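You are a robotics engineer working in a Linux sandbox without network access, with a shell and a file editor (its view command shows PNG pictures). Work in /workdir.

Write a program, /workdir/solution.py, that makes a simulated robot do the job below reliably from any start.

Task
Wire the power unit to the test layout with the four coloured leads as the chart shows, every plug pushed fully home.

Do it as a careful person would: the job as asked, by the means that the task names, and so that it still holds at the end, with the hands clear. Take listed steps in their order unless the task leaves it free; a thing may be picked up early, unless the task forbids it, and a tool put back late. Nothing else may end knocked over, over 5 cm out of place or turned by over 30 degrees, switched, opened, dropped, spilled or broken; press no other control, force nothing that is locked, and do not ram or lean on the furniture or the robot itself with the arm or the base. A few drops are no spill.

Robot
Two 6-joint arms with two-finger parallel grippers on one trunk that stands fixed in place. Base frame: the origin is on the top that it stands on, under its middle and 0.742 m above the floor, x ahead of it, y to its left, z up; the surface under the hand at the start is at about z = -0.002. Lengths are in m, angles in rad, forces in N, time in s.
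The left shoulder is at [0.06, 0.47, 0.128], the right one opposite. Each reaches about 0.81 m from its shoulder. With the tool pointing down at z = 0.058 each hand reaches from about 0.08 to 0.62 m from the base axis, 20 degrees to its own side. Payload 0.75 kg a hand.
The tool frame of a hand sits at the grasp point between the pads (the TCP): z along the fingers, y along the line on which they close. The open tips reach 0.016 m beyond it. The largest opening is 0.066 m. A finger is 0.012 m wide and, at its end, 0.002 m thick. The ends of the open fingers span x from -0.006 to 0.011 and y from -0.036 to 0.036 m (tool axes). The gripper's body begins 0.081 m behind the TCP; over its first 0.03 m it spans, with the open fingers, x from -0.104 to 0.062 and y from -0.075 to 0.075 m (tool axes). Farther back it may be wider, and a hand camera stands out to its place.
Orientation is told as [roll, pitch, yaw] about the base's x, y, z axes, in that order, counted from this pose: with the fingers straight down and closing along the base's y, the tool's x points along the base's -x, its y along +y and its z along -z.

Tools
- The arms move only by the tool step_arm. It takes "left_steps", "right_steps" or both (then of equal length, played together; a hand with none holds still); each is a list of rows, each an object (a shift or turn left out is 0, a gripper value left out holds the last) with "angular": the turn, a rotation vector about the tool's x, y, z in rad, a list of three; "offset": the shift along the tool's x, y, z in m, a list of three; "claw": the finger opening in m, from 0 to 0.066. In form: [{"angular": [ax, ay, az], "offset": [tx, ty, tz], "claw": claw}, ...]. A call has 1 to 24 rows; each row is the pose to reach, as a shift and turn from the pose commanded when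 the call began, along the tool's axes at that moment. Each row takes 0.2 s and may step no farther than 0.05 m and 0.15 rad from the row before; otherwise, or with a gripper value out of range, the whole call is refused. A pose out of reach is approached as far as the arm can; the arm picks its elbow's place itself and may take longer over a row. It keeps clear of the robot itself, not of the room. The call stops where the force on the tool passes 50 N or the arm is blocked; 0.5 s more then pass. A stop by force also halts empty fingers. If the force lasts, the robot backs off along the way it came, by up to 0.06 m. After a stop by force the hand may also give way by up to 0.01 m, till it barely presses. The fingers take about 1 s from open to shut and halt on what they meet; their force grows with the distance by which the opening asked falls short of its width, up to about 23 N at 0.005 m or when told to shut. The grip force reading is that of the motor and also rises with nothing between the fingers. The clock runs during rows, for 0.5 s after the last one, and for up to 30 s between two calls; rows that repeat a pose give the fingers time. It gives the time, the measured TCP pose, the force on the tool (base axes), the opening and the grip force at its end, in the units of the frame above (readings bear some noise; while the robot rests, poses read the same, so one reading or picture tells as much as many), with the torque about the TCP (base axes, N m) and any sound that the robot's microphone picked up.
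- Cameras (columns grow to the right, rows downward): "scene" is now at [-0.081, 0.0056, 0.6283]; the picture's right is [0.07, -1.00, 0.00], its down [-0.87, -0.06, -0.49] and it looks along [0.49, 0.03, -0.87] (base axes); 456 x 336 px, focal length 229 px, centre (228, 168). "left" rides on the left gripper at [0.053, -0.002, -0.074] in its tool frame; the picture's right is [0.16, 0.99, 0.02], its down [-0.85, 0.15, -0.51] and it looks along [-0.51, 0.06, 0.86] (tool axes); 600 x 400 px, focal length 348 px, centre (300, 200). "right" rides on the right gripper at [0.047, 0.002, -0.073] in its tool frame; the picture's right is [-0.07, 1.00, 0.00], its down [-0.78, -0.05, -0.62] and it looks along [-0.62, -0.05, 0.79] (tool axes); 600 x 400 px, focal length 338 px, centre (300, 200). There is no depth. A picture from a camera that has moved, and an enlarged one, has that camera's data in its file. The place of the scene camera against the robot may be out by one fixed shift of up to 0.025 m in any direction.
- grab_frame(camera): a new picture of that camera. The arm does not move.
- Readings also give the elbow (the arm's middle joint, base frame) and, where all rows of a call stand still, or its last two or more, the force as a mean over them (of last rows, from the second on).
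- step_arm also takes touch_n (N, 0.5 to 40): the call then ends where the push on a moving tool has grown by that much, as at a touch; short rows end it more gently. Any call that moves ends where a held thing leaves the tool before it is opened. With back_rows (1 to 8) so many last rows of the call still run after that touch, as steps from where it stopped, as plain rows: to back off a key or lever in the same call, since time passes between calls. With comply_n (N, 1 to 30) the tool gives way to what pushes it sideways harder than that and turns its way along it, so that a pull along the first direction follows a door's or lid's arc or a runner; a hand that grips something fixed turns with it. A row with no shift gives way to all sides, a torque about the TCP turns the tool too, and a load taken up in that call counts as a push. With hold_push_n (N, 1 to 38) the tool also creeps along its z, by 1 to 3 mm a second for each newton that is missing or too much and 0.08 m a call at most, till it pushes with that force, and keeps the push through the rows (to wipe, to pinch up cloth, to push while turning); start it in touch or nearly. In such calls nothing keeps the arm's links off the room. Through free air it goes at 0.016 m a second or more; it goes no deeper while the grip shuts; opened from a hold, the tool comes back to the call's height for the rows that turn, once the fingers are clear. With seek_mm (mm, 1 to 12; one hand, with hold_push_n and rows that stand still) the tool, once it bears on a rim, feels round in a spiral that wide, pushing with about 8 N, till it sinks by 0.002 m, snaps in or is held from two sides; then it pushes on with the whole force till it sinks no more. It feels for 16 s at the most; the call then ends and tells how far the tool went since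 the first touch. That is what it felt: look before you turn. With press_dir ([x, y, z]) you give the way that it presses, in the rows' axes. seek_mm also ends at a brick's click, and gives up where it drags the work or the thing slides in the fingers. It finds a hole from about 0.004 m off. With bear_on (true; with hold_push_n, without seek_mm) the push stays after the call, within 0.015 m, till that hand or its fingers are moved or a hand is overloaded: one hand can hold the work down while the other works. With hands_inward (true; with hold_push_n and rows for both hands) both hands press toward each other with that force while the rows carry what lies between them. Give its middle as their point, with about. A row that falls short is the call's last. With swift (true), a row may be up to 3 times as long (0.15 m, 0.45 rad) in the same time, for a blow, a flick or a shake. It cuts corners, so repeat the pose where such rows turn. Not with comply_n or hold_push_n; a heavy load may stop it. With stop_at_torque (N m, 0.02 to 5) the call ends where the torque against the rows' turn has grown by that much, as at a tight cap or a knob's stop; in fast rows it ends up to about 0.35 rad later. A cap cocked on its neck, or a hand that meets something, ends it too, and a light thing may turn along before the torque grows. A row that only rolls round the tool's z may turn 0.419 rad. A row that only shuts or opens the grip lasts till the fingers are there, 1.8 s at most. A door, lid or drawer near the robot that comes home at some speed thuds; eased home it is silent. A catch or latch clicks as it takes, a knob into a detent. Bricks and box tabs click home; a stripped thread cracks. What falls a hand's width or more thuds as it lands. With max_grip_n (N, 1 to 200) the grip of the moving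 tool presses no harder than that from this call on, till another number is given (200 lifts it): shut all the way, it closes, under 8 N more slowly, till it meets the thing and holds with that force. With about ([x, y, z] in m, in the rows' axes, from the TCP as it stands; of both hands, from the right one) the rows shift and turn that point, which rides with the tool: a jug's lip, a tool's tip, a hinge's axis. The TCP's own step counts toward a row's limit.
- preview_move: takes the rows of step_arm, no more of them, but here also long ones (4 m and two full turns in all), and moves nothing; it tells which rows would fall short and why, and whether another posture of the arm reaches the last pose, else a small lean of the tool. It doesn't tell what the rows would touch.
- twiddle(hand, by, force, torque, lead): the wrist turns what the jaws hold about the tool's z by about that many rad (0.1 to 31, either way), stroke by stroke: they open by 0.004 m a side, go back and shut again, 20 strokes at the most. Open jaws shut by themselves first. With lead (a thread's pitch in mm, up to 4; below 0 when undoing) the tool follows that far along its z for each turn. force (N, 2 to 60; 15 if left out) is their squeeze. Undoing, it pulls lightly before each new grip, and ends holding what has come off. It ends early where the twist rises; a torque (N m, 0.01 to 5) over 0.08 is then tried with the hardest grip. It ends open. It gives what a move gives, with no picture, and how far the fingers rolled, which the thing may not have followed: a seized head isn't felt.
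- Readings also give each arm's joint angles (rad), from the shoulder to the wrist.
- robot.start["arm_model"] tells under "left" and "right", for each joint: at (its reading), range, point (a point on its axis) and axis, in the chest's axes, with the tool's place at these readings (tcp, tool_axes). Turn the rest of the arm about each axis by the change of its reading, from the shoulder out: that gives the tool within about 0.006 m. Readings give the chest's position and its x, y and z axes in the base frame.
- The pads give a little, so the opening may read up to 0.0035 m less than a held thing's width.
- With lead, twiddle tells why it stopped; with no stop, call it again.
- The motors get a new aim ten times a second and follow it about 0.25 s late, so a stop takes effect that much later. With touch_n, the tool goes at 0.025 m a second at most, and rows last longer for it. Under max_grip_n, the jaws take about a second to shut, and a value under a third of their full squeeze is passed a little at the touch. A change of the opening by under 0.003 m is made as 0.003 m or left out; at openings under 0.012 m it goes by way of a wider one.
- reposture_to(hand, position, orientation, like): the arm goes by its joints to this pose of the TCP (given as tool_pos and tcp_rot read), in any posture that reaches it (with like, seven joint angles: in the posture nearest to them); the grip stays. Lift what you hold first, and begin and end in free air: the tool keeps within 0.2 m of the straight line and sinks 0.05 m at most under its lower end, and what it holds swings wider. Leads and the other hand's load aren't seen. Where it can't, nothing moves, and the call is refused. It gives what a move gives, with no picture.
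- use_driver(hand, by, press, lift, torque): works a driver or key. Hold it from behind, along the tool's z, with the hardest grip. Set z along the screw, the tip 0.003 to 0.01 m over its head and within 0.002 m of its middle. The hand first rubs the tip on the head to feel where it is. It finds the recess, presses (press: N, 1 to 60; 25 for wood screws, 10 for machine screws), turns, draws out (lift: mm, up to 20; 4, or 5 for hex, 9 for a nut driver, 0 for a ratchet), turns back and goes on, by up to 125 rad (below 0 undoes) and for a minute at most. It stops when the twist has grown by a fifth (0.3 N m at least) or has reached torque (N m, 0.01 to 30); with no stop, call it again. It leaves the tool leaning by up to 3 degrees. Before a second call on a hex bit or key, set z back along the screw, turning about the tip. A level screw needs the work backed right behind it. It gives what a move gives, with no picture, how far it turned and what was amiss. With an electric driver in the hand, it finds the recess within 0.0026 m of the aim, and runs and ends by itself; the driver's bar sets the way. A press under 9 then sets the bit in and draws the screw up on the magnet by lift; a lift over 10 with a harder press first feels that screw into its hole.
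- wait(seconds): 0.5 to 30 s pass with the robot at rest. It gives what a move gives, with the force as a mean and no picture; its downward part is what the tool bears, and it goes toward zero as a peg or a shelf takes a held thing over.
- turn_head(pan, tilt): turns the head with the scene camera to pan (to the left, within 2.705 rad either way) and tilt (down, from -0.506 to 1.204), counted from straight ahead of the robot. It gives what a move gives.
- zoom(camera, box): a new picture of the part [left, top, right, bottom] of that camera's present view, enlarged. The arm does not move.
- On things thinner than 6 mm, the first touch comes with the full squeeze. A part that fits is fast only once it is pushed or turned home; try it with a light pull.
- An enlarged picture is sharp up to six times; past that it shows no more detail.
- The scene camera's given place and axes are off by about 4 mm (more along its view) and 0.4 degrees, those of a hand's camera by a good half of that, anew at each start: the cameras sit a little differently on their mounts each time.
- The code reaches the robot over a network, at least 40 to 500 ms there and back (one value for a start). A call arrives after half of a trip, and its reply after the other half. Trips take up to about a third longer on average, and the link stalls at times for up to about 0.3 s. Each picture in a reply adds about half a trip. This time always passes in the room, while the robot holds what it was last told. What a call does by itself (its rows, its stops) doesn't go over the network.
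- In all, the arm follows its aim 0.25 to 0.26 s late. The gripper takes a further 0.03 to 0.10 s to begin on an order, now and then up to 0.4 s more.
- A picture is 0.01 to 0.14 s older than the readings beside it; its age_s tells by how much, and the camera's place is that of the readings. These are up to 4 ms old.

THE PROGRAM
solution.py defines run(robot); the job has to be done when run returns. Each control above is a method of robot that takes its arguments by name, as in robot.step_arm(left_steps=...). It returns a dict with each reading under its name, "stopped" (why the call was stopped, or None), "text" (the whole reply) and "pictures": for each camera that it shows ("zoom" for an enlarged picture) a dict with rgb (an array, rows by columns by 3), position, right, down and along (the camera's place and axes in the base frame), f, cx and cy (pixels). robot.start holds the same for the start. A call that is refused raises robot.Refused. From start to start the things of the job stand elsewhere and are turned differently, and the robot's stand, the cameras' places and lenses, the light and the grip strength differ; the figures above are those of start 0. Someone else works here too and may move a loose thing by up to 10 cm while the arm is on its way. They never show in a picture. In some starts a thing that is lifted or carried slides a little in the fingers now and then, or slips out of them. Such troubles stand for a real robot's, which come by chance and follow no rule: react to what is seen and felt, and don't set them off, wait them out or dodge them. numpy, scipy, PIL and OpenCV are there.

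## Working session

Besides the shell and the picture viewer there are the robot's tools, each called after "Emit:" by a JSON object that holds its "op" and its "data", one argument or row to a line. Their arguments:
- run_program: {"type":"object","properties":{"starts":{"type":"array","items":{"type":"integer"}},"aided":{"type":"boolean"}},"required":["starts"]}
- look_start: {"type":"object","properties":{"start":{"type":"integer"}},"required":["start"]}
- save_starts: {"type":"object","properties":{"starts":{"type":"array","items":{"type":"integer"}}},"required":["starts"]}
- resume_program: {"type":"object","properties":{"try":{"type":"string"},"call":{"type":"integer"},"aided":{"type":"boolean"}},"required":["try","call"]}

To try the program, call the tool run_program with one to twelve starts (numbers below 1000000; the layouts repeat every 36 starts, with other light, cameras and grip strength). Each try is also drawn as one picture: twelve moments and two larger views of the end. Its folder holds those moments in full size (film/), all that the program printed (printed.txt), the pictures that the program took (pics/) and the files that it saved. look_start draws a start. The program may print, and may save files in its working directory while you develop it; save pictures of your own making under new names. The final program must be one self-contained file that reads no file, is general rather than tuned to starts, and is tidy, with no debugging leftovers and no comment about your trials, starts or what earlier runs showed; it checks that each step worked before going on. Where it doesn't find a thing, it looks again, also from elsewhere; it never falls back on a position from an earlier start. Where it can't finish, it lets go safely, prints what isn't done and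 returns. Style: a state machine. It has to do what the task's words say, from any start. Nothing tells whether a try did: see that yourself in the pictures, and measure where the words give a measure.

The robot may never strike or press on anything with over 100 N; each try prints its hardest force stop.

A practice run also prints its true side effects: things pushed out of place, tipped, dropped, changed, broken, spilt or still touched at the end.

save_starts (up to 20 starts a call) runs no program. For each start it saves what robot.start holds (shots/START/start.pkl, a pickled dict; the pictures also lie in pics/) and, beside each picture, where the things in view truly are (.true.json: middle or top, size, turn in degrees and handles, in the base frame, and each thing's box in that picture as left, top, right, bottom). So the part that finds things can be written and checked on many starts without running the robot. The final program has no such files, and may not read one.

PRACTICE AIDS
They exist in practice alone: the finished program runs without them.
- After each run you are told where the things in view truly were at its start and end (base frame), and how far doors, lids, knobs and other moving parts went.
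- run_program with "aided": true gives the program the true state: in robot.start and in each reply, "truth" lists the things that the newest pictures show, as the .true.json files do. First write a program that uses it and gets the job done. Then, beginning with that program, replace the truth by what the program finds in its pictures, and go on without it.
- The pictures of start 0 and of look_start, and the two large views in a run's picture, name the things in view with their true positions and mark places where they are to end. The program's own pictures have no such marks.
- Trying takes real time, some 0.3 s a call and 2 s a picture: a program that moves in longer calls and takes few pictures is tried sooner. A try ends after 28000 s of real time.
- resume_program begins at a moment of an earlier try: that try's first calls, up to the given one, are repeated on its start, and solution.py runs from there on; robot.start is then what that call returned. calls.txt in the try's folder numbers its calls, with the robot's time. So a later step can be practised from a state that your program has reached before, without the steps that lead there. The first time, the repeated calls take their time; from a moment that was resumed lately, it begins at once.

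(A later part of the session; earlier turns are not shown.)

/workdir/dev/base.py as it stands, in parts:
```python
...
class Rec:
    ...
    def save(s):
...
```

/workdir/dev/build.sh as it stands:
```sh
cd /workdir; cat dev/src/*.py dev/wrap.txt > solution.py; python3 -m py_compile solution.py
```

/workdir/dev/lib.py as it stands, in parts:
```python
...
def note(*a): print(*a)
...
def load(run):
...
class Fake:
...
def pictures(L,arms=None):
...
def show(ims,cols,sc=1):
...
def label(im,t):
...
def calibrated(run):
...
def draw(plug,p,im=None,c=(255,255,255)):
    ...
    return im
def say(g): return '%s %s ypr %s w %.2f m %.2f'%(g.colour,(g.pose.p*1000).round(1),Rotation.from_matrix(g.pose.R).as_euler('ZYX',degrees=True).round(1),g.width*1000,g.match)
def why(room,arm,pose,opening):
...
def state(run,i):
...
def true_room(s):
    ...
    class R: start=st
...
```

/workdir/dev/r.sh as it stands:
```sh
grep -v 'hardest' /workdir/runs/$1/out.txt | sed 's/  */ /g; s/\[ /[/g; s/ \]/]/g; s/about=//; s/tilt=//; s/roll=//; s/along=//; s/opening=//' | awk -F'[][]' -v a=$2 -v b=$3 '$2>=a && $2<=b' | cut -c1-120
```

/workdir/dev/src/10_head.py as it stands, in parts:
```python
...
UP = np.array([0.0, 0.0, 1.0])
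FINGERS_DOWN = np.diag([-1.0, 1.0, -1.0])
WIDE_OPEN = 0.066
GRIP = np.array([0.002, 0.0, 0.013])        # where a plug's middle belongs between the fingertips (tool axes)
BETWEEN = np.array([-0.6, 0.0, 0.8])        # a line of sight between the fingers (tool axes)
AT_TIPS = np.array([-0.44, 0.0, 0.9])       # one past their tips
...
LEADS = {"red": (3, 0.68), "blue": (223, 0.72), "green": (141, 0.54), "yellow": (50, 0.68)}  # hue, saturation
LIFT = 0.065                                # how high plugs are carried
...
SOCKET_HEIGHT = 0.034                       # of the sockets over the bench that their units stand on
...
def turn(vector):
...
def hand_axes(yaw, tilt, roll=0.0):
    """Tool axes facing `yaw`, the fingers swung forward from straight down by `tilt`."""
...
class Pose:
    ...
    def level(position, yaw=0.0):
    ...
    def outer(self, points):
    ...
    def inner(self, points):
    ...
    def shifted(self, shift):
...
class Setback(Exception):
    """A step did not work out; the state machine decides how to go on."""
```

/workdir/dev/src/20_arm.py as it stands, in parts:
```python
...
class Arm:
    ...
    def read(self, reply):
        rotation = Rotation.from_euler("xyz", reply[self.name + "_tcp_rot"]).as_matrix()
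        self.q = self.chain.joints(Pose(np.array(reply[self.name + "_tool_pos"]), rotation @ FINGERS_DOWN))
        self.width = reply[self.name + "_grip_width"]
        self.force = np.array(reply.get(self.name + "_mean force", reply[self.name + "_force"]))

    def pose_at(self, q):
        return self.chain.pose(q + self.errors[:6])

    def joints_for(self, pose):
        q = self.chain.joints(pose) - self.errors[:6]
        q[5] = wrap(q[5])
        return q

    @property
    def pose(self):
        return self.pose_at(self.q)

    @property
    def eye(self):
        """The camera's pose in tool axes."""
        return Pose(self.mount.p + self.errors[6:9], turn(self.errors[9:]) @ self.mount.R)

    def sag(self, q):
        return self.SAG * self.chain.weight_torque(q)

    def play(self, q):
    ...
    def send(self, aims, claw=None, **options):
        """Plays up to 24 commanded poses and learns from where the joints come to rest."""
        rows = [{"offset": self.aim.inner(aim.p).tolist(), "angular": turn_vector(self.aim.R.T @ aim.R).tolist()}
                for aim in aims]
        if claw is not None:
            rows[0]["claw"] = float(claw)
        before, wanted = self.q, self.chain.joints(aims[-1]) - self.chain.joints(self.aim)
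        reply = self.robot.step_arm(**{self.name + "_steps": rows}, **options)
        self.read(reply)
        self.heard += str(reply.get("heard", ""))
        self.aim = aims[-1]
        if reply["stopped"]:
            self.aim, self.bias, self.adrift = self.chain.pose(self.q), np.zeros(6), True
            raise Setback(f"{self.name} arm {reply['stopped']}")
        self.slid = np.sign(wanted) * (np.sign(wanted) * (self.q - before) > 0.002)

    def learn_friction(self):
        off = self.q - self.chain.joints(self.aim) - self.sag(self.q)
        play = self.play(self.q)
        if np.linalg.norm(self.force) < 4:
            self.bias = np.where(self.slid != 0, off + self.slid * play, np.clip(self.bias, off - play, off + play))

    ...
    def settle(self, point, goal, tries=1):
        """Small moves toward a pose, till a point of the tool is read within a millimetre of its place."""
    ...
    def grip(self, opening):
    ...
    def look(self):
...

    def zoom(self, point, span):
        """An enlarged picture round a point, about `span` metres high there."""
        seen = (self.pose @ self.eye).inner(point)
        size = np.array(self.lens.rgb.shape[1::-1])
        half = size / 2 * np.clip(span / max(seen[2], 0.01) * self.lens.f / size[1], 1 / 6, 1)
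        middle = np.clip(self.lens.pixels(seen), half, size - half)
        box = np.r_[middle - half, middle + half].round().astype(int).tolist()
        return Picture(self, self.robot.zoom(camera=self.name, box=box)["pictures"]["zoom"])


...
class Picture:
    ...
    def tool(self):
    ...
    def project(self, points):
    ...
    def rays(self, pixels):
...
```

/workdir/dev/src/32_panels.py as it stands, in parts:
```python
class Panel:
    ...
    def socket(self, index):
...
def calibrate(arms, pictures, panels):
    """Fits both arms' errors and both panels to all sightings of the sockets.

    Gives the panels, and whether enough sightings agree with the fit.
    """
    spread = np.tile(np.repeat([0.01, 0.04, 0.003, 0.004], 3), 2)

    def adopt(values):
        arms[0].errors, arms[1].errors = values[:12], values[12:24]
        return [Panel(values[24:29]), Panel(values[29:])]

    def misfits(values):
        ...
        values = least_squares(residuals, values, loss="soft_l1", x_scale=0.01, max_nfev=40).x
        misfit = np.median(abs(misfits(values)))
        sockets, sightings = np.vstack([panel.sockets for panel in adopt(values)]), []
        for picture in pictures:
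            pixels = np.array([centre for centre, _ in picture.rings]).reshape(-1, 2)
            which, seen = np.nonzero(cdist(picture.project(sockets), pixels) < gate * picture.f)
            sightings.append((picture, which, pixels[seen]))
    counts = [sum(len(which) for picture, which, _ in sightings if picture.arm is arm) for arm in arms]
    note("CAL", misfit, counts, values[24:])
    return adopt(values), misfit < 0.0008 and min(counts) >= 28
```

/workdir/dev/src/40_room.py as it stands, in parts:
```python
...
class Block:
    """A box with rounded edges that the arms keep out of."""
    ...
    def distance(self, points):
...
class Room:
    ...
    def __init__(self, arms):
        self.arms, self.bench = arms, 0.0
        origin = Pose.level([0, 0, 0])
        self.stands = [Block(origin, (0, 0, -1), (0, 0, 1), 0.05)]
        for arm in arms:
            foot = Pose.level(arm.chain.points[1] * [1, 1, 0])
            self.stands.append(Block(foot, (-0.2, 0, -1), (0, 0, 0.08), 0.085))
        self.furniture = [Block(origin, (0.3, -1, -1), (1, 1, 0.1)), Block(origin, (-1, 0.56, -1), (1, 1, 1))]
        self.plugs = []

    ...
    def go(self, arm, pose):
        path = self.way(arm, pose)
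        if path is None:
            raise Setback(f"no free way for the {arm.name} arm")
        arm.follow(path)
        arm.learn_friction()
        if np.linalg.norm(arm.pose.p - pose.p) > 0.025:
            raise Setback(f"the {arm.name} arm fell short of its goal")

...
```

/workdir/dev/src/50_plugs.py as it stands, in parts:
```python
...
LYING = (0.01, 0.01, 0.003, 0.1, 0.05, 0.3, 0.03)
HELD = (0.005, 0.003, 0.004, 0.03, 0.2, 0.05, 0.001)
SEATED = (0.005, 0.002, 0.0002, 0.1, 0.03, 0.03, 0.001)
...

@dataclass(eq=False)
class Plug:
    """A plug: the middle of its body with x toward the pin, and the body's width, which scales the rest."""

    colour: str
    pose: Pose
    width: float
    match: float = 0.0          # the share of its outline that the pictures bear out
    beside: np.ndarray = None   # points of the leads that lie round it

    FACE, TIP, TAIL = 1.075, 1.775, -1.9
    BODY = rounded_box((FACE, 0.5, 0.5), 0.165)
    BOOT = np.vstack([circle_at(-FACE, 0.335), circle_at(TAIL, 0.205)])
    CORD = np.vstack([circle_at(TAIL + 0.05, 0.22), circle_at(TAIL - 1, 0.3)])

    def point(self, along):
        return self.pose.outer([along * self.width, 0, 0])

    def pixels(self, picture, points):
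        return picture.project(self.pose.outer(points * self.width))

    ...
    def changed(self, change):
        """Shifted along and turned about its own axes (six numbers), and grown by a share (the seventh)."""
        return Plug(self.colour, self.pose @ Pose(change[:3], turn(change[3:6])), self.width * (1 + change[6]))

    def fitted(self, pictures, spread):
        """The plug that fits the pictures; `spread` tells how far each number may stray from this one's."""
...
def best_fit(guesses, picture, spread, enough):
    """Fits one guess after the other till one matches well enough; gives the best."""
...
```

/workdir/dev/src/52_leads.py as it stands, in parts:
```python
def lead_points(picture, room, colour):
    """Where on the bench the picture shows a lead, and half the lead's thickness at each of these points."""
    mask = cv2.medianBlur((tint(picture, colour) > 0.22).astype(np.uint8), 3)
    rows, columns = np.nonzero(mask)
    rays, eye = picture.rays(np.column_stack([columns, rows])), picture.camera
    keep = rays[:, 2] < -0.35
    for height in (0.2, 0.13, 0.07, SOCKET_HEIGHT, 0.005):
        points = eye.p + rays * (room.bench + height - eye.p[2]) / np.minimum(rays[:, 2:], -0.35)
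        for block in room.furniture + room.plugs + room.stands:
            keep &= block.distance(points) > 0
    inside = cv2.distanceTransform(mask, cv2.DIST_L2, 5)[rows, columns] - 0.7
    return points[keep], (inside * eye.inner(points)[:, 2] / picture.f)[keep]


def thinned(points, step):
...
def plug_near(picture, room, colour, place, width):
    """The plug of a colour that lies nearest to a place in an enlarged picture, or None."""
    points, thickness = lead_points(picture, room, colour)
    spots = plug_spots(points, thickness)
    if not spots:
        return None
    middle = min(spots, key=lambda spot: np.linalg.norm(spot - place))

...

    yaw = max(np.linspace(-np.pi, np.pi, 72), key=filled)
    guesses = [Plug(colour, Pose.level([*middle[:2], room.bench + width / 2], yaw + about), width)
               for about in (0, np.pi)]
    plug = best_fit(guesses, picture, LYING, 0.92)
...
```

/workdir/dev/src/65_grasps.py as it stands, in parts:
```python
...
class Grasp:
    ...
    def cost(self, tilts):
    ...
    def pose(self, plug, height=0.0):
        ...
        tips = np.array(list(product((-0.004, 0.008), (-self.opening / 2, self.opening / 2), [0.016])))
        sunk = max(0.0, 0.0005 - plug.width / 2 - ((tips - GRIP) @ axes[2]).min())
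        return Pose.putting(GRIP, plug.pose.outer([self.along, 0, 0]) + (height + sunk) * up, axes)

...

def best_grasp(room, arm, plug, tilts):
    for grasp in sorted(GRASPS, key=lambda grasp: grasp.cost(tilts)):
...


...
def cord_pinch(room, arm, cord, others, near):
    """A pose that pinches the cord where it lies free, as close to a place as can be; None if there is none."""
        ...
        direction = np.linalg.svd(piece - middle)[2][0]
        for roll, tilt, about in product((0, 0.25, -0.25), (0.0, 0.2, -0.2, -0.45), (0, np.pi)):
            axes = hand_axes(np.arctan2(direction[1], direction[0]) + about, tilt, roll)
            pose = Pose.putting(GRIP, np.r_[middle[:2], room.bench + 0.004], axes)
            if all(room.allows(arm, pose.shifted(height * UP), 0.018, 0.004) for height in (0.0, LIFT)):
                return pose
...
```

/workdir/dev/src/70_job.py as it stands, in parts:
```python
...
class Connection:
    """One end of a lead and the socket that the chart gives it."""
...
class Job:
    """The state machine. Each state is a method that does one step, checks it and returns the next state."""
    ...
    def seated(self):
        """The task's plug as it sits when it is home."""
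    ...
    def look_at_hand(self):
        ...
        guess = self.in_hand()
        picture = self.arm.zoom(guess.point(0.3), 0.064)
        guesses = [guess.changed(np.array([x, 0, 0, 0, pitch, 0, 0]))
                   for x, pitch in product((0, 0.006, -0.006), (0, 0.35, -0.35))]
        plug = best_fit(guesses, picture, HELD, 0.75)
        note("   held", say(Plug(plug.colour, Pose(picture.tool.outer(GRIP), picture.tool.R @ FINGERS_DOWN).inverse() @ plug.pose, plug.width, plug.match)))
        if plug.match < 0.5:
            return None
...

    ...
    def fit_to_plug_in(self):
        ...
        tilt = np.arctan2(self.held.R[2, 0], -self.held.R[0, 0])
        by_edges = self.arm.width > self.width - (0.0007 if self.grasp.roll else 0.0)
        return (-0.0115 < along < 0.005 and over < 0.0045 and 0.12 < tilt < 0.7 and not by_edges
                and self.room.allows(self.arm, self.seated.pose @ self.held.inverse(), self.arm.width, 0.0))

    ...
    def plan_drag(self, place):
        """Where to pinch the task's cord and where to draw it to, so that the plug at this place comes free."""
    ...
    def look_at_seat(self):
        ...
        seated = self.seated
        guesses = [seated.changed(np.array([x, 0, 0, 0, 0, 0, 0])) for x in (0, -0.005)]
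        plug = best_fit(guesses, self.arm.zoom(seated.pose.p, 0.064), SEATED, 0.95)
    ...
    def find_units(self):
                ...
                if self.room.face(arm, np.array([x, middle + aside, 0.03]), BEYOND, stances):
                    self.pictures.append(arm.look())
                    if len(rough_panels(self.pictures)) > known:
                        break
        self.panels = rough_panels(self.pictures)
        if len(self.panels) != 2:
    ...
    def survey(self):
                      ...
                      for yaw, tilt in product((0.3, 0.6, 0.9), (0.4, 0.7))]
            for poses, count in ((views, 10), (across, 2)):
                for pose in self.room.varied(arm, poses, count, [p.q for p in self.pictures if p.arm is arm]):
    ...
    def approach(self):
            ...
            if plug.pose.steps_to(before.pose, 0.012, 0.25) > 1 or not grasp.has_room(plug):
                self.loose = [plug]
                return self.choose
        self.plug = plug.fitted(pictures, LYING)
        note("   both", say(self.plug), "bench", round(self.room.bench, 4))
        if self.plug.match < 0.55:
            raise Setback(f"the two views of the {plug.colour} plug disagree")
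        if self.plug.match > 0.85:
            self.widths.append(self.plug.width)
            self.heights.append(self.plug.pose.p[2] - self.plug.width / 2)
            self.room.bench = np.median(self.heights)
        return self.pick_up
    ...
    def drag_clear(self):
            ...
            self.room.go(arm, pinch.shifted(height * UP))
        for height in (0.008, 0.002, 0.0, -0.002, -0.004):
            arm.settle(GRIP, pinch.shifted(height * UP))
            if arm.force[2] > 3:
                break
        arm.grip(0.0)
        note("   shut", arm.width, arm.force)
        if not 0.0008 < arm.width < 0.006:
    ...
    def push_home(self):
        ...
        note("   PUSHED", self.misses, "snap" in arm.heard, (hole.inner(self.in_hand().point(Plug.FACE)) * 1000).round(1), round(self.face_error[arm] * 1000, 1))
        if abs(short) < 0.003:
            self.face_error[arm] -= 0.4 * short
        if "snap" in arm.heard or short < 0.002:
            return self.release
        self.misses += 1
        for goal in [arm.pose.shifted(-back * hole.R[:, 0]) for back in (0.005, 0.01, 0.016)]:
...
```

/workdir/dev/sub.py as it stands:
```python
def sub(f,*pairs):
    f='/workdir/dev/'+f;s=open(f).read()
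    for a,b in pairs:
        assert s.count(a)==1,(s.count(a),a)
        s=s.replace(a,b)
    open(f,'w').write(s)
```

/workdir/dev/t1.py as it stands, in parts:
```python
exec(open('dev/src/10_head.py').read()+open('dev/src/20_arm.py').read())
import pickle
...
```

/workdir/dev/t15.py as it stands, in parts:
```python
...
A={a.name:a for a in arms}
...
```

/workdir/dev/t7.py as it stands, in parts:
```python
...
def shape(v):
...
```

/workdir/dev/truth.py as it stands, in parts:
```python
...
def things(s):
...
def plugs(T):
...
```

```bash
cd /workdir/dev && grep -l true_room t*.py; cat t10.py | head -40; cat truth.py; python3 - <<'E'
from lib import *
from truth import things
L,arms,P,panels,room=state('017_start26',85)
print([i for i in P if 70<i<86 and P[i].f<400])
E
```

```text
t15.py
from lib import *
ims=[]
for run in ['013_start0']+['012_start%d'%s for s in (2,4,8,9,10,14,18,22,28,31)]:
    E,V=pickle.load(open(f'/workdir/runs/{run}/cal.pkl','rb'))
    pan=Panel(V[0])
    f=f'/workdir/runs/{run}/pics/000_scene'
    j=json.load(open(f+'.json'));im=np.array(Image.open(f+'.png').convert('RGB'))
    cam=reported_pose(j)
    x,y=np.meshgrid(np.arange(0.3,-0.5,-0.002),np.arange(0.45,-0.1,-0.002),indexing='ij')
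    pts=pan.pose.outer(np.stack([x,y,np.full_like(x,-0.034)],-1))
    c=cam.inner(pts);u=(c[...,:2]/c[...,2:]*j['f']+[j['cx']-.5,j['cy']-.5]).astype(np.float32)
    o=cv2.remap(im,u,None,cv2.INTER_LINEAR)
    o=np.clip(o*(150/np.median(o)),0,255).astype(np.uint8)
    o[::6,int((0.45-0.355)/0.002)]=(255,0,0)
    o[::6,int((0.45-0.0)/0.002)]=(0,255,0)
    ims.append(label(o,run[9:]))
    print(run,V[0],V[1],E['left'][0],E['right'][0], pan.pose.inner([0.06,0.47,0])[1])
show(ims,6)
import json,os,numpy as np
def things(s):
    T=[]
    for c in('scene','left','right'):
        for x in json.load(open(f'/workdir/shots/{s}/pics/000_{c}.true.json'))['things']:
            if not any(y['name']==x['name'] and y['centre']==x['centre'] for y in T): T.append(x)
    return T
def plugs(T):
    out=[]
    for x in T:
        if 'plug' in x['name']:
            c=x['name'].split()[0];l=[y for y in T if y['name']==c+' lead'];p=np.array(x['centre']);a=np.nan
            if l:
                e=np.array(l[0]['corners']);e=e[np.argmin(np.linalg.norm(e-p,axis=1))]
                if np.linalg.norm(e-p)<0.027: a=np.arctan2(*(p-e)[1::-1])
            out.append((c,p,a))
    return out
if __name__=='__main__':
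  for s in range(36):
    if s==3: continue
    P=plugs(things(s))
    print(s,' '.join('%s(%.2f,%.2f,%d|%.1f)'%(c[0],p[0],p[1],np.nan_to_num(np.degrees(a)),abs(np.arctan2(0.47-abs(p[1]),p[0]-0.06))+(a*np.sign(p[1]))%(2*np.pi)) for c,p,a in P if not(np.arctan2(0.47-abs(p[1]),p[0]-0.06)+(a*np.sign(p[1]))%(2*np.pi)<2.9 and np.hypot(0.47-abs(p[1]),p[0]-0.06)>0.21)))
[73, 78, 81, 83, 85]
```

```bash
cd /workdir/dev && cat >> lib.py <<'E'
def job_at(run,i,since):
    L,arms,P,panels,room=state(run,i)
    j=Job.__new__(Job);j.arms=room.arms;j.room=room;j.panels=panels;j.widths=[0.013];j.connections=[]
    j.cords={c:np.zeros((0,3)) for c in LEADS}
    for k,p in P.items():
        if since<k<=i and p.f<400:
            for c in LEADS: j.cords[c]=thinned(np.vstack([j.cords[c],lead_points(p,room,c)[0]]),0.002)
    return j,L,P
def topmap(j,marks=()):
    im=np.full((500,1200,3),255,np.uint8);uv=lambda p:(int(650-p[1]*1000),int(500-p[0]*1000))
    col=dict(red=(255,0,0),blue=(0,0,255),green=(0,160,0),yellow=(220,180,0))
    x,y=np.meshgrid(0.5-np.arange(500)/1000,0.65-np.arange(1200)/1000,indexing='ij');G=np.stack([x,y,0*x],-1)
    for b in j.room.furniture+j.room.stands: im[b.distance(G)<=0]=200
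    for c,P in j.cords.items():
        for p in P: cv2.circle(im,uv(p),1,col[c],-1)
    for m in marks: cv2.circle(im,uv(m),5,(0,0,0),2)
    return im
E
python3 - <<'E'
from lib import *
j,L,P=job_at('017_start26',85,71)
j.arm=j.arms[1];j.task=Connection('green','x',j.panels[1].socket(3),-1,j.arm,j.arm,[0.38])
place=np.array([0.388,-0.09,0.003])
pinch=cord_pinch(j.room,j.arm,j.cords['green'],j.other_cords,place)
print(pinch and pinch.p, j.plan_drag(place))
show([topmap(j,[place])],1,0.8)
E
```

```text
None None
```

View /workdir/tmp/m.png

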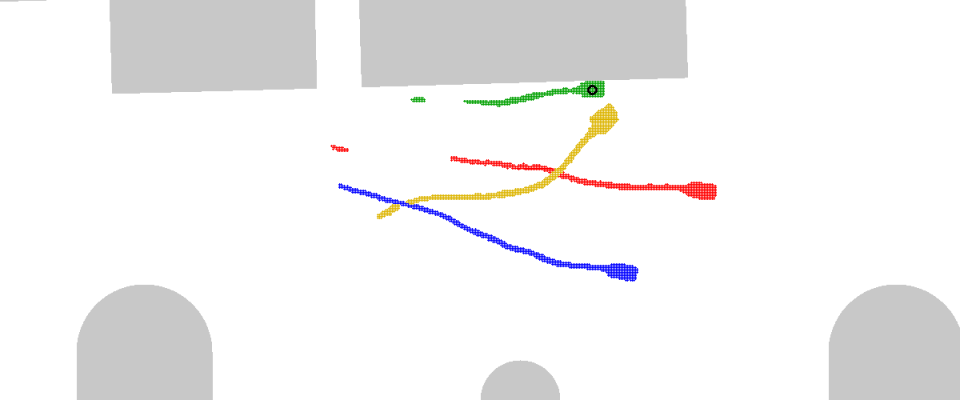

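```bash
cd /workdir && sh dev/r.sh 017_start17 893 910; python3 - <<'E'
from PIL import Image
im=Image.open('/workdir/runs/017_start17/film.png');im.crop((0,600,1280,1000)).save('/workdir/tmp/m.png')
E
```

```text
[893] spot blue [0.311 0.031 -0.005] blue [309.7 31.7 -2.7] ypr [-33.9 2.9 -13.3] w 13.13 m 1.00
[893] == choose left ('blue', 'test layout')
[893] option yellow None
[893] option blue Grasp(0, 0.38, 0, -0.002, 0.027)
[893] == drag_clear left ('yellow', 'power unit')
[893] drag [0.1913 0.213 0.0075] [0.1349 0.109 0.0349]
[897] settle [-0.6 -0.2 -1.3] [0. -1. 1.] 0.5
[898] settle [-0.6 0.8 -0.2] [0. -1. 1.] 0.4
[899] settle [1.1 1.1 -0.4] [0. -0. 1.] 0.6
[900] settle [0.9 1.1 -2.2] [-3. -1. 9.] 0.5
[901] shut 0.0015 [-3.06 1.65 11.57]
[903] == let_go left ('yellow', 'power unit')
[907] settle [3.9 -5.4 1.6] [-0. 0. -1.] 0.8
[907] == begin_round left ('yellow', 'power unit')
[907] == finish left ('yellow', 'power unit')
[908] Not done: the yellow lead is not plugged into the power unit.
[908] Not done: the blue lead is not plugged into the test layout.
[908] cpu 60.86422915
```

View /workdir/tmp/m.png

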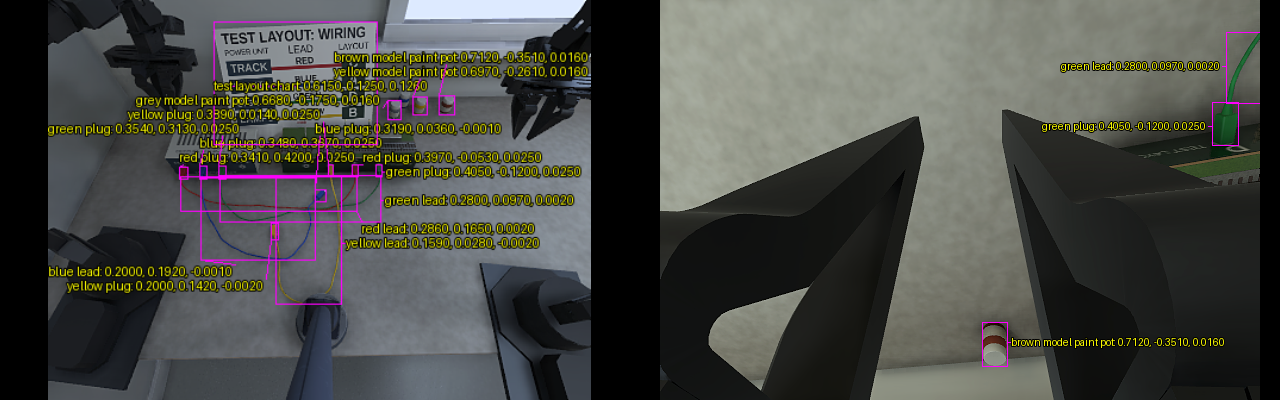

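```bash
cd /workdir/dev && cp -r src src_017 && python3 - <<'E'
from sub import sub
sub('src/50_plugs.py',
('''    """A plug: the middle of its body with x toward the pin, and the body's width, which scales the rest."""
''','''    """A plug: the middle of its body with x toward the pin, and the body's width, which scales the rest."""
'''),
('''    width: float
    match''','''    width: float
    roll: float = 0.0           # how far a twisted cord or a grip by the edges turns the body about its length
    match'''),
('''        return picture.project(self.pose.outer(points * self.width))''','''        return picture.project(self.pose.outer(self.width * points @ turn([-self.roll, 0, 0])))'''),
('''        return Plug(self.colour, self.pose @ Pose(change[:3], turn(change[3:6])), self.width * (1 + change[6]))''',
'''        pose = self.pose @ Pose(np.array(change[:3]), turn([0, *change[4:6]]))
        return Plug(self.colour, pose, self.width * (1 + change[6]), self.roll + change[3])'''))
sub('src/52_leads.py',
('''    guesses = [Plug(colour, Pose.level([*middle[:2], room.bench + width / 2], yaw + about), width)
               for about in (0, np.pi)]''','''    guesses = [Plug(colour, Pose.level([*middle[:2], room.bench + span(roll) * width / 2], yaw + about), width, roll)
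               for about, roll in product((0, np.pi), (0, 0.5, -0.5))]'''),
('''    for height in (0.2, 0.13, 0.07, SOCKET_HEIGHT, 0.005):
        points = eye.p + rays * (room.bench + height - eye.p[2]) / np.minimum(rays[:, 2:], -0.35)''',
'''    for height in (0.2, 0.13, 0.07, SOCKET_HEIGHT, 0.005):
        points = eye.p + rays * min(room.bench + height - eye.p[2], 0) / np.minimum(rays[:, 2:], -0.35)'''))
sub('src/50_plugs.py',('''@dataclass(eq=False)
class Plug:''','''def span(roll):
    """How many of its widths a rolled plug takes up."""
    return 0.33 + 0.67 * (abs(np.cos(roll)) + abs(np.sin(roll)))


@dataclass(eq=False)
class Plug:'''))
for f in ('wrap.txt','lib.py'):
    sub(f,("'%s %s ypr %s w %.2f m %.2f'%(g.colour,(g.pose.p*1000).round(1),Rotation.from_matrix(g.pose.R).as_euler('ZYX',degrees=True).round(1),","'%s %s ypr %s w %.2f m %.2f'%(g.colour,(g.pose.p*1000).round(1),Rotation.from_matrix(g.pose.R@turn([g.roll,0,0])).as_euler('ZYX',degrees=True).round(1),"))
E
cat > t17.py <<'E'
from lib import *
import re
ims=[]
for run in ('015_start14','017_start14','017_start17','017_start22','015_start9','013_start0'):
    L,arms,P,panels=calibrated(run);P={p.i:p for p in P}
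    for line in open(f'../runs/{run}/out.txt'):
        m=re.match(r'\[(\d+)\]\s+held (\w+) \[(.*)\] ypr \[(.*)\] w (\S+) m (\S+)',line)
        if not m: continue
        i=int(m[1]);p=P[i];w=float(m[5])/1000;gw=L[i-1][2].get(p.arm.name+'_grip_width',0)
        if gw<w-0.0008: continue
        F=Pose(p.tool.outer(GRIP),p.tool.R@FINGERS_DOWN)
        e=np.array(m[4].split(),float);e[2]=0
        pose=F@Pose(np.array(m[3].split(),float)/1000,Rotation.from_euler('ZYX',e,degrees=True).as_matrix())
        fits=[Plug(m[2],pose,w,r).fitted([p],(0.005,0.003,0.004,0.1,0.2,0.05,0.001)) for r in (0,0.25,-0.25,0.6,-0.6)]
        b=max(fits,key=lambda f:f.match)
        print(run[2:],i,'gw-w %.1f'%((gw-w)*1000),'old',m[3],m[6],'new',(F.inner(b.pose.p)*1000).round(1),'give %.1f'%((span(b.roll)*w-gw)*1000),[(round(np.degrees(f.roll)),round(float(f.match),2)) for f in fits])
        ims.append(label(np.ascontiguousarray(draw(b,p)[::-1,::-1][:,150:450]),i))
show(ims[:12],6,0.7)
E
python3 t17.py
```

```text
5_start14 368 gw-w 0.2 old -0.2  0.4 -1.3 0.72 new [ 1.4  0.4 -4.4] give 1.4 [(10, 0.84), (12, 0.86), (5, 0.73), (18, 0.78), (-25, 0.44)]
5_start14 371 gw-w 0.2 old -1.2  0.5  1.1 0.68 new [ 1.5  0.4 -3.9] give 1.5 [(11, 0.78), (13, 0.79), (-4, 0.68), (15, 0.78), (-28, 0.35)]
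5_start14 373 gw-w 0.2 old  0.4  0.4 -1.8 0.72 new [ 1.8  0.4 -4.4] give 1.6 [(11, 0.74), (13, 0.8), (-3, 0.6), (16, 0.78), (-33, 0.32)]
5_start14 375 gw-w 0.2 old  1.1  0.4 -3.2 0.79 new [ 1.3  0.4 -3.6] give 1.1 [(9, 0.79), (11, 0.78), (6, 0.76), (13, 0.78), (-31, 0.36)]
5_start14 388 gw-w -0.5 old  1.2  0.3 -5.  0.75 new [ 0.6  0.3 -3.6] give 1.1 [(6, 0.75), (8, 0.75), (4, 0.75), (22, 0.53), (-28, 0.34)]
5_start14 699 gw-w 0.2 old  0.3  0.3 -2.  0.79 new [ 1.6  0.4 -4.5] give 1.2 [(8, 0.87), (10, 0.89), (4, 0.86), (12, 0.88), (-24, 0.47)]
5_start14 703 gw-w -0.1 old  0.   0.4 -1.5 0.76 new [ 1.8  0.4 -5. ] give 2.1 [(10, 0.8), (10, 0.8), (4, 0.72), (15, 0.83), (-29, 0.4)]
5_start14 705 gw-w -0.1 old  0.6  0.3 -2.5 0.76 new [ 1.4  0.3 -4.1] give 1.5 [(8, 0.75), (10, 0.78), (5, 0.7), (15, 0.77), (-32, 0.33)]
7_start14 318 gw-w 0.9 old -4.5  0.8  5.8 0.64 new [-2.1  0.1 -1.4] give 1.8 [(-1, 0.64), (1, 0.62), (-3, 0.65), (22, 0.69), (-22, 0.43)]
7_start14 354 gw-w -0.1 old  1.   0.7 -2.2 0.91 new [ 1.5  0.7 -3.1] give 1.0 [(6, 0.95), (8, 0.93), (4, 0.87), (16, 0.75), (-33, 0.38)]
7_start14 441 gw-w -0.4 old  2.7  0.8 -2.3 0.95 new [ 2.7  0.8 -2.4] give 0.9 [(5, 0.9), (7, 0.89), (3, 0.96), (9, 0.89), (-16, 0.55)]
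7_start17 630 gw-w 2.4 old -0.2  0.3  4.5 0.60 new [ 3.1  0.2 -2.6] give 0.2 [(-2, 0.55), (12, 0.55), (-20, 0.87), (34, 0.53), (-22, 0.9)]
3_start0 127 gw-w 0.1 old  1.7 -0.3 -0.5 0.83 new [ 1.5 -0.3 -0.3] give 0.1 [(-2, 0.86), (1, 0.81), (-10, 0.81), (13, 0.63), (-17, 0.8)]
3_start0 130 gw-w -0.3 old  1.1 -0.3 -0.6 0.76 new [ 2.5 -0.7 -4.2] give 1.7 [(-7, 0.92), (5, 0.73), (-10, 0.99), (13, 0.61), (-12, 0.91)]
3_start0 132 gw-w -0.3 old  1.6 -0.4 -1.9 0.81 new [ 2.6 -0.7 -4.3] give 1.6 [(-8, 0.95), (7, 0.67), (-10, 0.97), (12, 0.62), (-11, 0.94)]
3_start0 468 gw-w -0.7 old  1.  -0.1 -3.  0.95 new [ 1.  -0.1 -3.2] give 1.0 [(3, 0.92), (7, 0.87), (2, 0.94), (13, 0.81), (-19, 0.52)]
```

View /workdir/tmp/m.png

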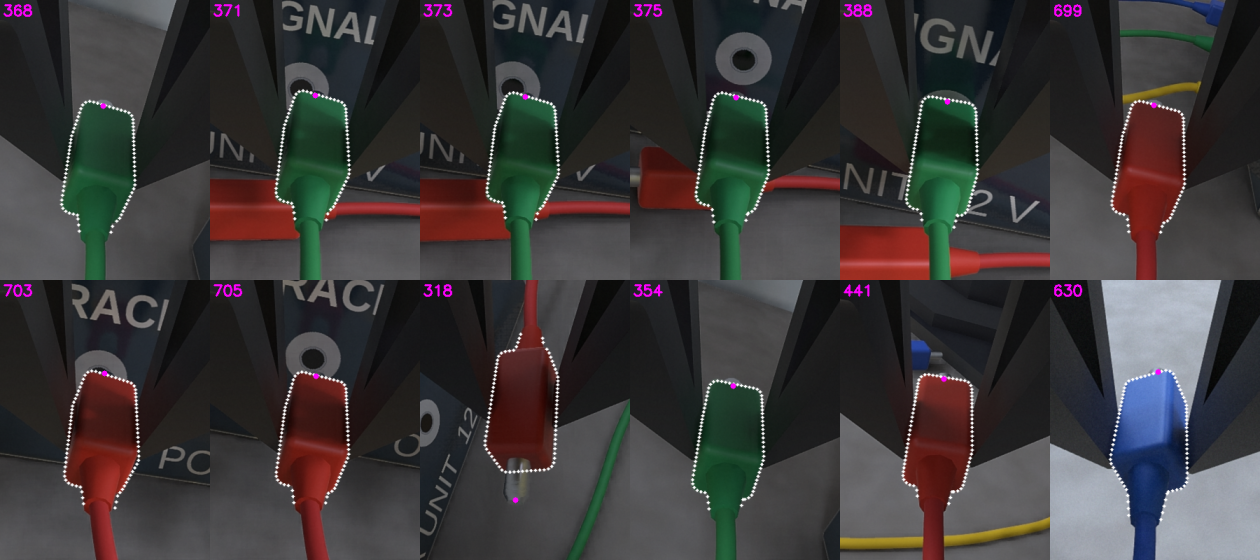

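```bash
cd /workdir/dev && python3 - <<'E'
from sub import sub
sub('src/50_plugs.py',('''def span(roll):
    """How many of its widths a rolled plug takes up."""
    return 0.33 + 0.67 * (abs(np.cos(roll)) + abs(np.sin(roll)))


''',''),
('''    def point(self, along):''','''    @property
    def half_span(self):
        return self.width / 2 * (abs(np.cos(self.roll)) + abs(np.sin(self.roll)))

    def point(self, along):'''),
('HELD = (0.005, 0.003, 0.004, 0.03,','HELD = (0.005, 0.003, 0.004, 0.04,'))
sub('src/52_leads.py',('''    guesses = [Plug(colour, Pose.level([*middle[:2], room.bench + span(roll) * width / 2], yaw + about), width, roll)
               for about, roll in product((0, np.pi), (0, 0.5, -0.5))]''',
'''    guesses = [Plug(colour, Pose.level([*middle[:2], room.bench + height * width], yaw + about), width, roll)
               for about, (roll, height) in product((0, np.pi), ((0, 0.5), (0.5, 0.67), (-0.5, 0.67)))]'''),
('''        for block in room.furniture + room.plugs + room.stands:
            keep &= block.distance(points) > 0
''','''        for block in room.furniture + room.plugs:
            keep &= block.distance(points) > 0
        for block in room.stands:
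            keep &= block.distance(points) > -0.025
'''))
sub('src/20_arm.py',
('''        if reply["stopped"]:
            self.aim, self.bias, self.adrift = self.chain.pose(self.q), np.zeros(6), True
            raise Setback(f"{self.name} arm {reply['stopped']}")
''','''        if reply["stopped"] or "out of reach" in reply["text"]:
            self.give_up(reply["stopped"] or "could not reach a pose")
'''),
('''    def learn_friction(self):''','''    def give_up(self, reason):
        self.aim, self.bias, self.adrift = self.chain.pose(self.q), np.zeros(6), True
        raise Setback(f"the {self.name} arm {reason}")

    def learn_friction(self):'''),
('''    def zoom(self, point, span):
        """An enlarged picture round a point, about `span` metres high there."""
        seen = (self.pose @ self.eye).inner(point)
        size = np.array(self.lens.rgb.shape[1::-1])
        half = size / 2 * np.clip(span / max(seen[2], 0.01) * self.lens.f / size[1], 1 / 6, 1)
        middle = np.clip(self.lens.pixels(seen), half, size - half)
''','''    def zoom(self, points, span):
        """An enlarged picture that shows about `span` metres round one or more points."""
        seen = (self.pose @ self.eye).inner(np.atleast_2d(points))
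        pixels, size = self.lens.pixels(seen), np.array(self.lens.rgb.shape[1::-1])
        needed = np.ptp(pixels, axis=0) + span / max(seen[:, 2].min(), 0.01) * self.lens.f
        half = size / 2 * np.clip(max(needed / size), 1 / 6, 1)
        middle = np.clip((pixels.min(0) + pixels.max(0)) / 2, half, size - half)
'''))
sub('src/40_room.py',
('''            raise Setback(f"the {arm.name} arm fell short of its goal")''','''            arm.give_up("fell short of its goal")'''),
('''            self.stands.append(Block(foot, (-0.2, 0, -1), (0, 0, 0.08), 0.085))''',
'''            self.stands += [Block(foot, (-0.2, -0.06, -1), (0.068, 0.06, 0.06), 0.06),
                            Block(foot, (0, 0, -1), (0, 0, 0.15), 0.05)]'''))
E
cat > t16.py <<'E'
from t15 import *
g=[]
for h,w,p in B:
    g.append([v for v in why(room,A[h],p,w)[1] if v[0]!='lim'][0][2]*1000)
print(np.percentile(g,[5,20,50,80,95,98,99,100]).round(0))
from truth import *
import collections
cnt=collections.Counter()
for s in range(36):
    if s==3: continue
    arms,panels,room=true_room(s);o=[]
    PL=plugs(things(s))
    for c,p,a in PL:
        if np.isnan(a): continue
        arm=arms[int(p[1]<0.08)]
        plug=Plug(c,Pose.level([*p[:2],room.bench+0.0065],a),0.013,beside=np.zeros((0,3)))
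        g=best_grasp(room,arm,plug,[0.38,0.27,0.5])
        k='drag' if g is None else 'fit' if g.cost([0.38,0.27,0.5])<3 else 'lay'
        cnt[k]+=1
        if k!='fit': o.append('%s(%.2f,%.2f,%d)%s'%(c[0],p[0],p[1],np.degrees(a),'DRAG' if g is None else '[%d %.2f %.2f]'%(g.about,g.tilt,g.roll)))
    if o: print(s,*o)
print(cnt)
E
python3 t16.py
```

```text
[-68. -30. -19. -11.  -3.   5.   6.  10.]
0 g(0.35,-0.17,-87)[0 0.00 0.42]
1 r(0.33,-0.31,-81)[0 -0.50 0.00] y(0.19,0.39,79)DRAG
4 b(0.19,-0.38,-92)DRAG
5 r(0.38,0.29,79)[0 0.00 -0.42]
8 g(0.41,0.44,90)[0 -0.25 0.00] g(0.34,-0.14,-98)[0 0.00 0.25]
12 b(0.19,0.49,101)DRAG
13 b(0.39,0.27,84)DRAG g(0.39,0.33,34)DRAG
14 r(0.36,0.30,84)[0 0.00 -0.25]
17 g(0.34,0.47,90)[3 0.00 0.00] y(0.22,0.49,92)[0 0.27 0.25]
22 g(0.36,0.31,117)[0 -0.50 0.00] y(0.22,0.40,50)[0 -0.50 0.00]
23 r(0.39,0.24,87)[0 0.00 -0.42] g(0.39,-0.26,-46)DRAG
24 r(0.34,0.30,125)[0 0.00 0.00]
26 g(0.39,-0.09,-84)[3 -0.25 -0.42] y(0.21,0.45,79)[0 0.00 0.42]
27 y(0.32,-0.02,-79)[3 -0.25 -0.42]
28 r(0.39,-0.43,-81)[0 -0.25 0.00]
29 g(0.36,0.38,144)[3 0.00 0.00]
30 g(0.36,-0.16,-87)[0 0.00 0.42] y(0.13,0.36,103)DRAG
31 b(0.14,0.36,98)DRAG y(0.16,0.36,92)DRAG
32 b(0.14,-0.35,-19)DRAG
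33 b(0.22,0.43,50)[0 -0.50 0.00]
34 g(0.34,0.43,87)[0 -0.25 0.00]
Counter({'fit': 222, 'lay': 20, 'drag': 10})
```

```bash
cd /workdir/dev && python3 - <<'E'
from lib import *
for run in ['012_start%d'%s for s in (2,4,8,10,18)]+['017_start%d'%s for s in (14,17,22,26,31,35)]:
    L,arms,P,panels=calibrated(run)
    print(run,*[(a.white.round(),(np.median(a.lens.rgb[:100].reshape(-1,3),0)/a.white).round(2)) for a in arms.values()])
X=np.array([[pickle.load(open(f'/workdir/shots/{s}/start.pkl','rb'))[k] for k in('left_tool_pos','left_tcp_rot','right_tool_pos')] for s in range(36) if s!=3])
print(X.min(0),X.max(0))
E
```

```text
012_start2 (array([119., 115., 107.]), array([1.01, 1.02, 1.02])) (array([126., 111., 103.]), array([1.13, 1.15, 1.17]))
012_start4 (array([100., 113., 100.]), array([1.04, 1.04, 1.04])) (array([110., 119., 110.]), array([1.12, 1.13, 1.14]))
012_start8 (array([81., 88., 87.]), array([1.09, 1.06, 1.06])) (array([83., 87., 90.]), array([1.02, 1.02, 1.01]))
012_start10 (array([144., 154., 143.]), array([1.11, 1.11, 1.13])) (array([194., 188., 200.]), array([1.02, 1.02, 1.03]))
012_start18 (array([74., 78., 73.]), array([1.01, 1.01, 1.01])) (array([86., 78., 70.]), array([1.13, 1.15, 1.17]))
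017_start14 (array([83., 82., 81.]), array([1.12, 1.12, 1.12])) (array([83., 82., 71.]), array([1., 1., 1.]))
017_start17 (array([94., 95., 96.]), array([1.01, 1.01, 1.02])) (array([104., 106.,  97.]), array([1.31, 1.33, 1.35]))
017_start22 (array([86., 88., 85.]), array([1.07, 1.06, 1.07])) (array([77., 78., 73.]), array([1.03, 1.03, 1.03]))
017_start26 (array([113., 108.,  98.]), array([0.96, 0.95, 0.93])) (array([125., 117., 107.]), array([1.16, 1.16, 1.18]))
017_start31 (array([130., 126., 117.]), array([1.02, 1.02, 1.02])) (array([145., 149., 123.]), array([1.38, 1.39, 1.43]))
017_start35 (array([110.,  95.,  89.]), array([0.99, 1.  , 0.98])) (array([118., 117., 104.]), array([1.09, 1.09, 1.09]))
[[ 0.2689  0.1064  0.2575]
 [ 0.004   0.012  -0.005 ]
 [ 0.2638 -0.4705  0.2554]] [[ 0.3932  0.4497  0.3413]
 [ 0.021   0.021   0.002 ]
 [ 0.3442 -0.0287  0.3243]]
```

```bash
cd /workdir/dev && python3 - <<'E'
from sub import sub
sub('src/40_room.py',("Block(origin, (0, 0, -1), (0, 0, 1), 0.05)","Block(origin, (0, 0, -1), (0, 0, 1), 0.06)"))
sub('src/52_leads.py',("> -0.025","> -0.02"))
sub('src/32_panels.py',('''    note("CAL", misfit, counts, values[24:])
    return adopt(values), misfit < 0.0008 and min(counts) >= 28''',
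'''    across = sum(np.sum(which // 4 != arms.index(picture.arm)) for picture, which, _ in sightings)
    note("CAL", round(misfit, 6), counts + [int(across)], (values[[6, 7, 8, 18, 19, 20, 26, 31]] * 1000).round(1))
    return adopt(values), misfit < 0.0008 and min(counts) >= 28 and across >= 6'''),
("whether enough sightings agree with the fit.","whether enough sightings agree with the fit, some of them of the other arm's panel."))
sub('src/65_grasps.py',('''        for roll, tilt, about in product((0, 0.25, -0.25), (0.0, 0.2, -0.2, -0.45), (0, np.pi)):''',
'''        for roll, tilt, about in product((0, 0.25, -0.25, 0.45, -0.45), (0, 0.2, -0.2, 0.45, -0.45), (0, np.pi)):'''),
("0.018, 0.004) for height in (0.0, LIFT)):","0.018, 0.004) for height in (0.004, LIFT)):"),
("def best_grasp(room, arm, plug, tilts):","def best_grasp(room, arm, plug, tilts):"),
("0.0005 - plug.width / 2 -","0.0005 - plug.half_span -"))
sub('src/70_job.py',
('''        picture = self.arm.zoom(guess.point(0.3), 0.064)
        guesses = [guess.changed(np.array([x, 0, 0, 0, pitch, 0, 0]))
                   for x, pitch in product((0, 0.006, -0.006), (0, 0.35, -0.35))]
        plug = best_fit(guesses, picture, HELD, 0.75)
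''','''        picture = self.arm.zoom(guess.point(0.3), 0.064)
        roll = 1.6 * max(0.0, (self.arm.width + PAD_GIVE) / self.width - 1)
        slips = list(product((0, 0.006, -0.006), (0, 0.35, -0.35)))
        plug = max((best_fit([guess.changed([x, 0, 0, way * roll, pitch, 0, 0]) for x, pitch in slips],
                             picture, HELD, 0.75) for way in (1, -1)), key=lambda fit: fit.match)
'''),
("plug.pose, plug.width, plug.match)))","plug.pose, plug.width, plug.roll, plug.match)), self.arm.width)"),
('''        by_edges = self.arm.width > self.width - (0.0007 if self.grasp.roll else 0.0)
''',''),(" and not by_edges",""),
('''        guesses = [seated.changed(np.array([x, 0, 0, 0, 0, 0, 0])) for x in (0, -0.005)]''',
'''        guesses = [seated.changed([x, 0, 0, roll, 0, 0, 0]) for x, roll in product((0, -0.005), (0, 0.4, -0.4))]'''),
('''                        self.pictures.append(arm.look())
            bench = [picture.rgb[:60:3, ::3].reshape(-1, 3) for picture in self.pictures if picture.arm is arm]
            arm.white = np.median(np.vstack(bench), axis=0)
''','''                        self.pictures.append(arm.zoom(panel.sockets, 0.06))
            self.room.go(arm, Pose(np.array([0.24, 0.14 * arm.side, 0.2]), hand_axes(0, -0.1)))
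            arm.white = np.median(arm.look().rgb[:100], axis=(0, 1))
'''),
("for poses, count in ((views, 10), (across, 2)):","for panel, poses, count in ((own, views, 10), (other, across, 2)):"),
('''                self.loose = [plug]
                return self.choose
        self.plug = plug.fitted(pictures, LYING)
        note("   both", say(self.plug), "bench", round(self.room.bench, 4))
        if self.plug.match < 0.55:
            raise Setback(f"the two views of the {plug.colour} plug disagree")
        if self.plug.match > 0.85:
            self.widths.append(self.plug.width)
            self.heights.append(self.plug.pose.p[2] - self.plug.width / 2)
''','''                self.loose[self.loose.index(self.plug)] = plug
                return self.choose
        both = plug.fitted(pictures, LYING)
        note("   both", say(both), "bench", round(self.room.bench, 4))
        self.plug = both if both.match > 0.6 else plug
        if both.match > 0.85:
            self.widths.append(both.width)
            self.heights.append(both.pose.p[2] - both.half_span)
'''),
('''        if abs(short) < 0.003:
            self.face_error[arm] -= 0.4 * short
        if "snap" in arm.heard or short < 0.002:
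            return self.release
''','''        if "snap" in arm.heard:
            self.face_error[arm] -= 0.4 * short if abs(short) < 0.004 else 0.0
            return self.release
'''),
('''        for height in (0.008, 0.002, 0.0, -0.002, -0.004):
            arm.settle(GRIP, pinch.shifted(height * UP))
            if arm.force[2] > 3:
                break
        arm.grip(0.0)
''','''        heights = [0.009, 0.005, 0.002, 0.0, -0.002, -0.004]
        for opening in (0.009, 0.0):
            while heights and arm.force[2] < 3:
                arm.settle(GRIP, pinch.shifted(heights.pop(0) * UP))
            arm.grip(opening)
'''))
sub('src/10_head.py',("WIDE_OPEN = 0.066\n","WIDE_OPEN = 0.066\nPAD_GIVE = 0.0011                           # by so much the opening reads less than a held plug's width\n"))
E
python3 - <<'E'
from lib import *
import time
j,L,P=job_at('017_start26',85,71)
j.arm=j.arms[1];j.task=Connection('green','x',j.panels[1].socket(3),-1,j.arm,j.arm,[0.38])
place=np.array([0.388,-0.09,0.003]);t=time.time()
d=j.plan_drag(place);print(d,time.time()-t)
L,arms,P,panels,room=state('017_start22',251)
print(say(plug_near(P[251],room,'yellow',np.array([0.128,-0.144,0]),0.013)))
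L,arms,P,panels,room=state('017_start14',251);room.bench=-0.008
for i in (467,644,689,706,711): print(say(plug_near(P[i],room,'red',np.array([0.2,0.1,0]),0.0131)))
E
sh build.sh
```

```text
(Pose(p=array([ 0.3762, -0.0258,  0.0115]), R=array([[-0.1963,  0.8829,  0.4265],
       [ 0.9805,  0.1768,  0.0854],
       [ 0.    ,  0.435 , -0.9004]])), Pose(p=array([ 0.2622, -0.1906,  0.0384]), R=array([[-0.1963,  0.8829,  0.4265],
       [ 0.9805,  0.1768,  0.0854],
       [ 0.    ,  0.435 , -0.9004]]))) 0.11379265785217285
yellow [ 127.8 -144.2   -2.7] ypr [-48.6   1.   -0.3] w 13.05 m 1.00
red [224.8 180.9   0.7] ypr [-23.8   0.7  33.8] w 13.11 m 1.00
red [238.4 116.4   0.7] ypr [-38.5   0.2  41.8] w 13.09 m 0.98
red [192.9  17.3   0.6] ypr [-16.7   0.6 -35.6] w 13.08 m 1.00
red [192.8  17.4   0.6] ypr [-16.7   0.5 -35.3] w 13.09 m 1.00
red [192.4  17.5  -1.9] ypr [-16.   -0.3   1.6] w 12.93 m 0.95
```

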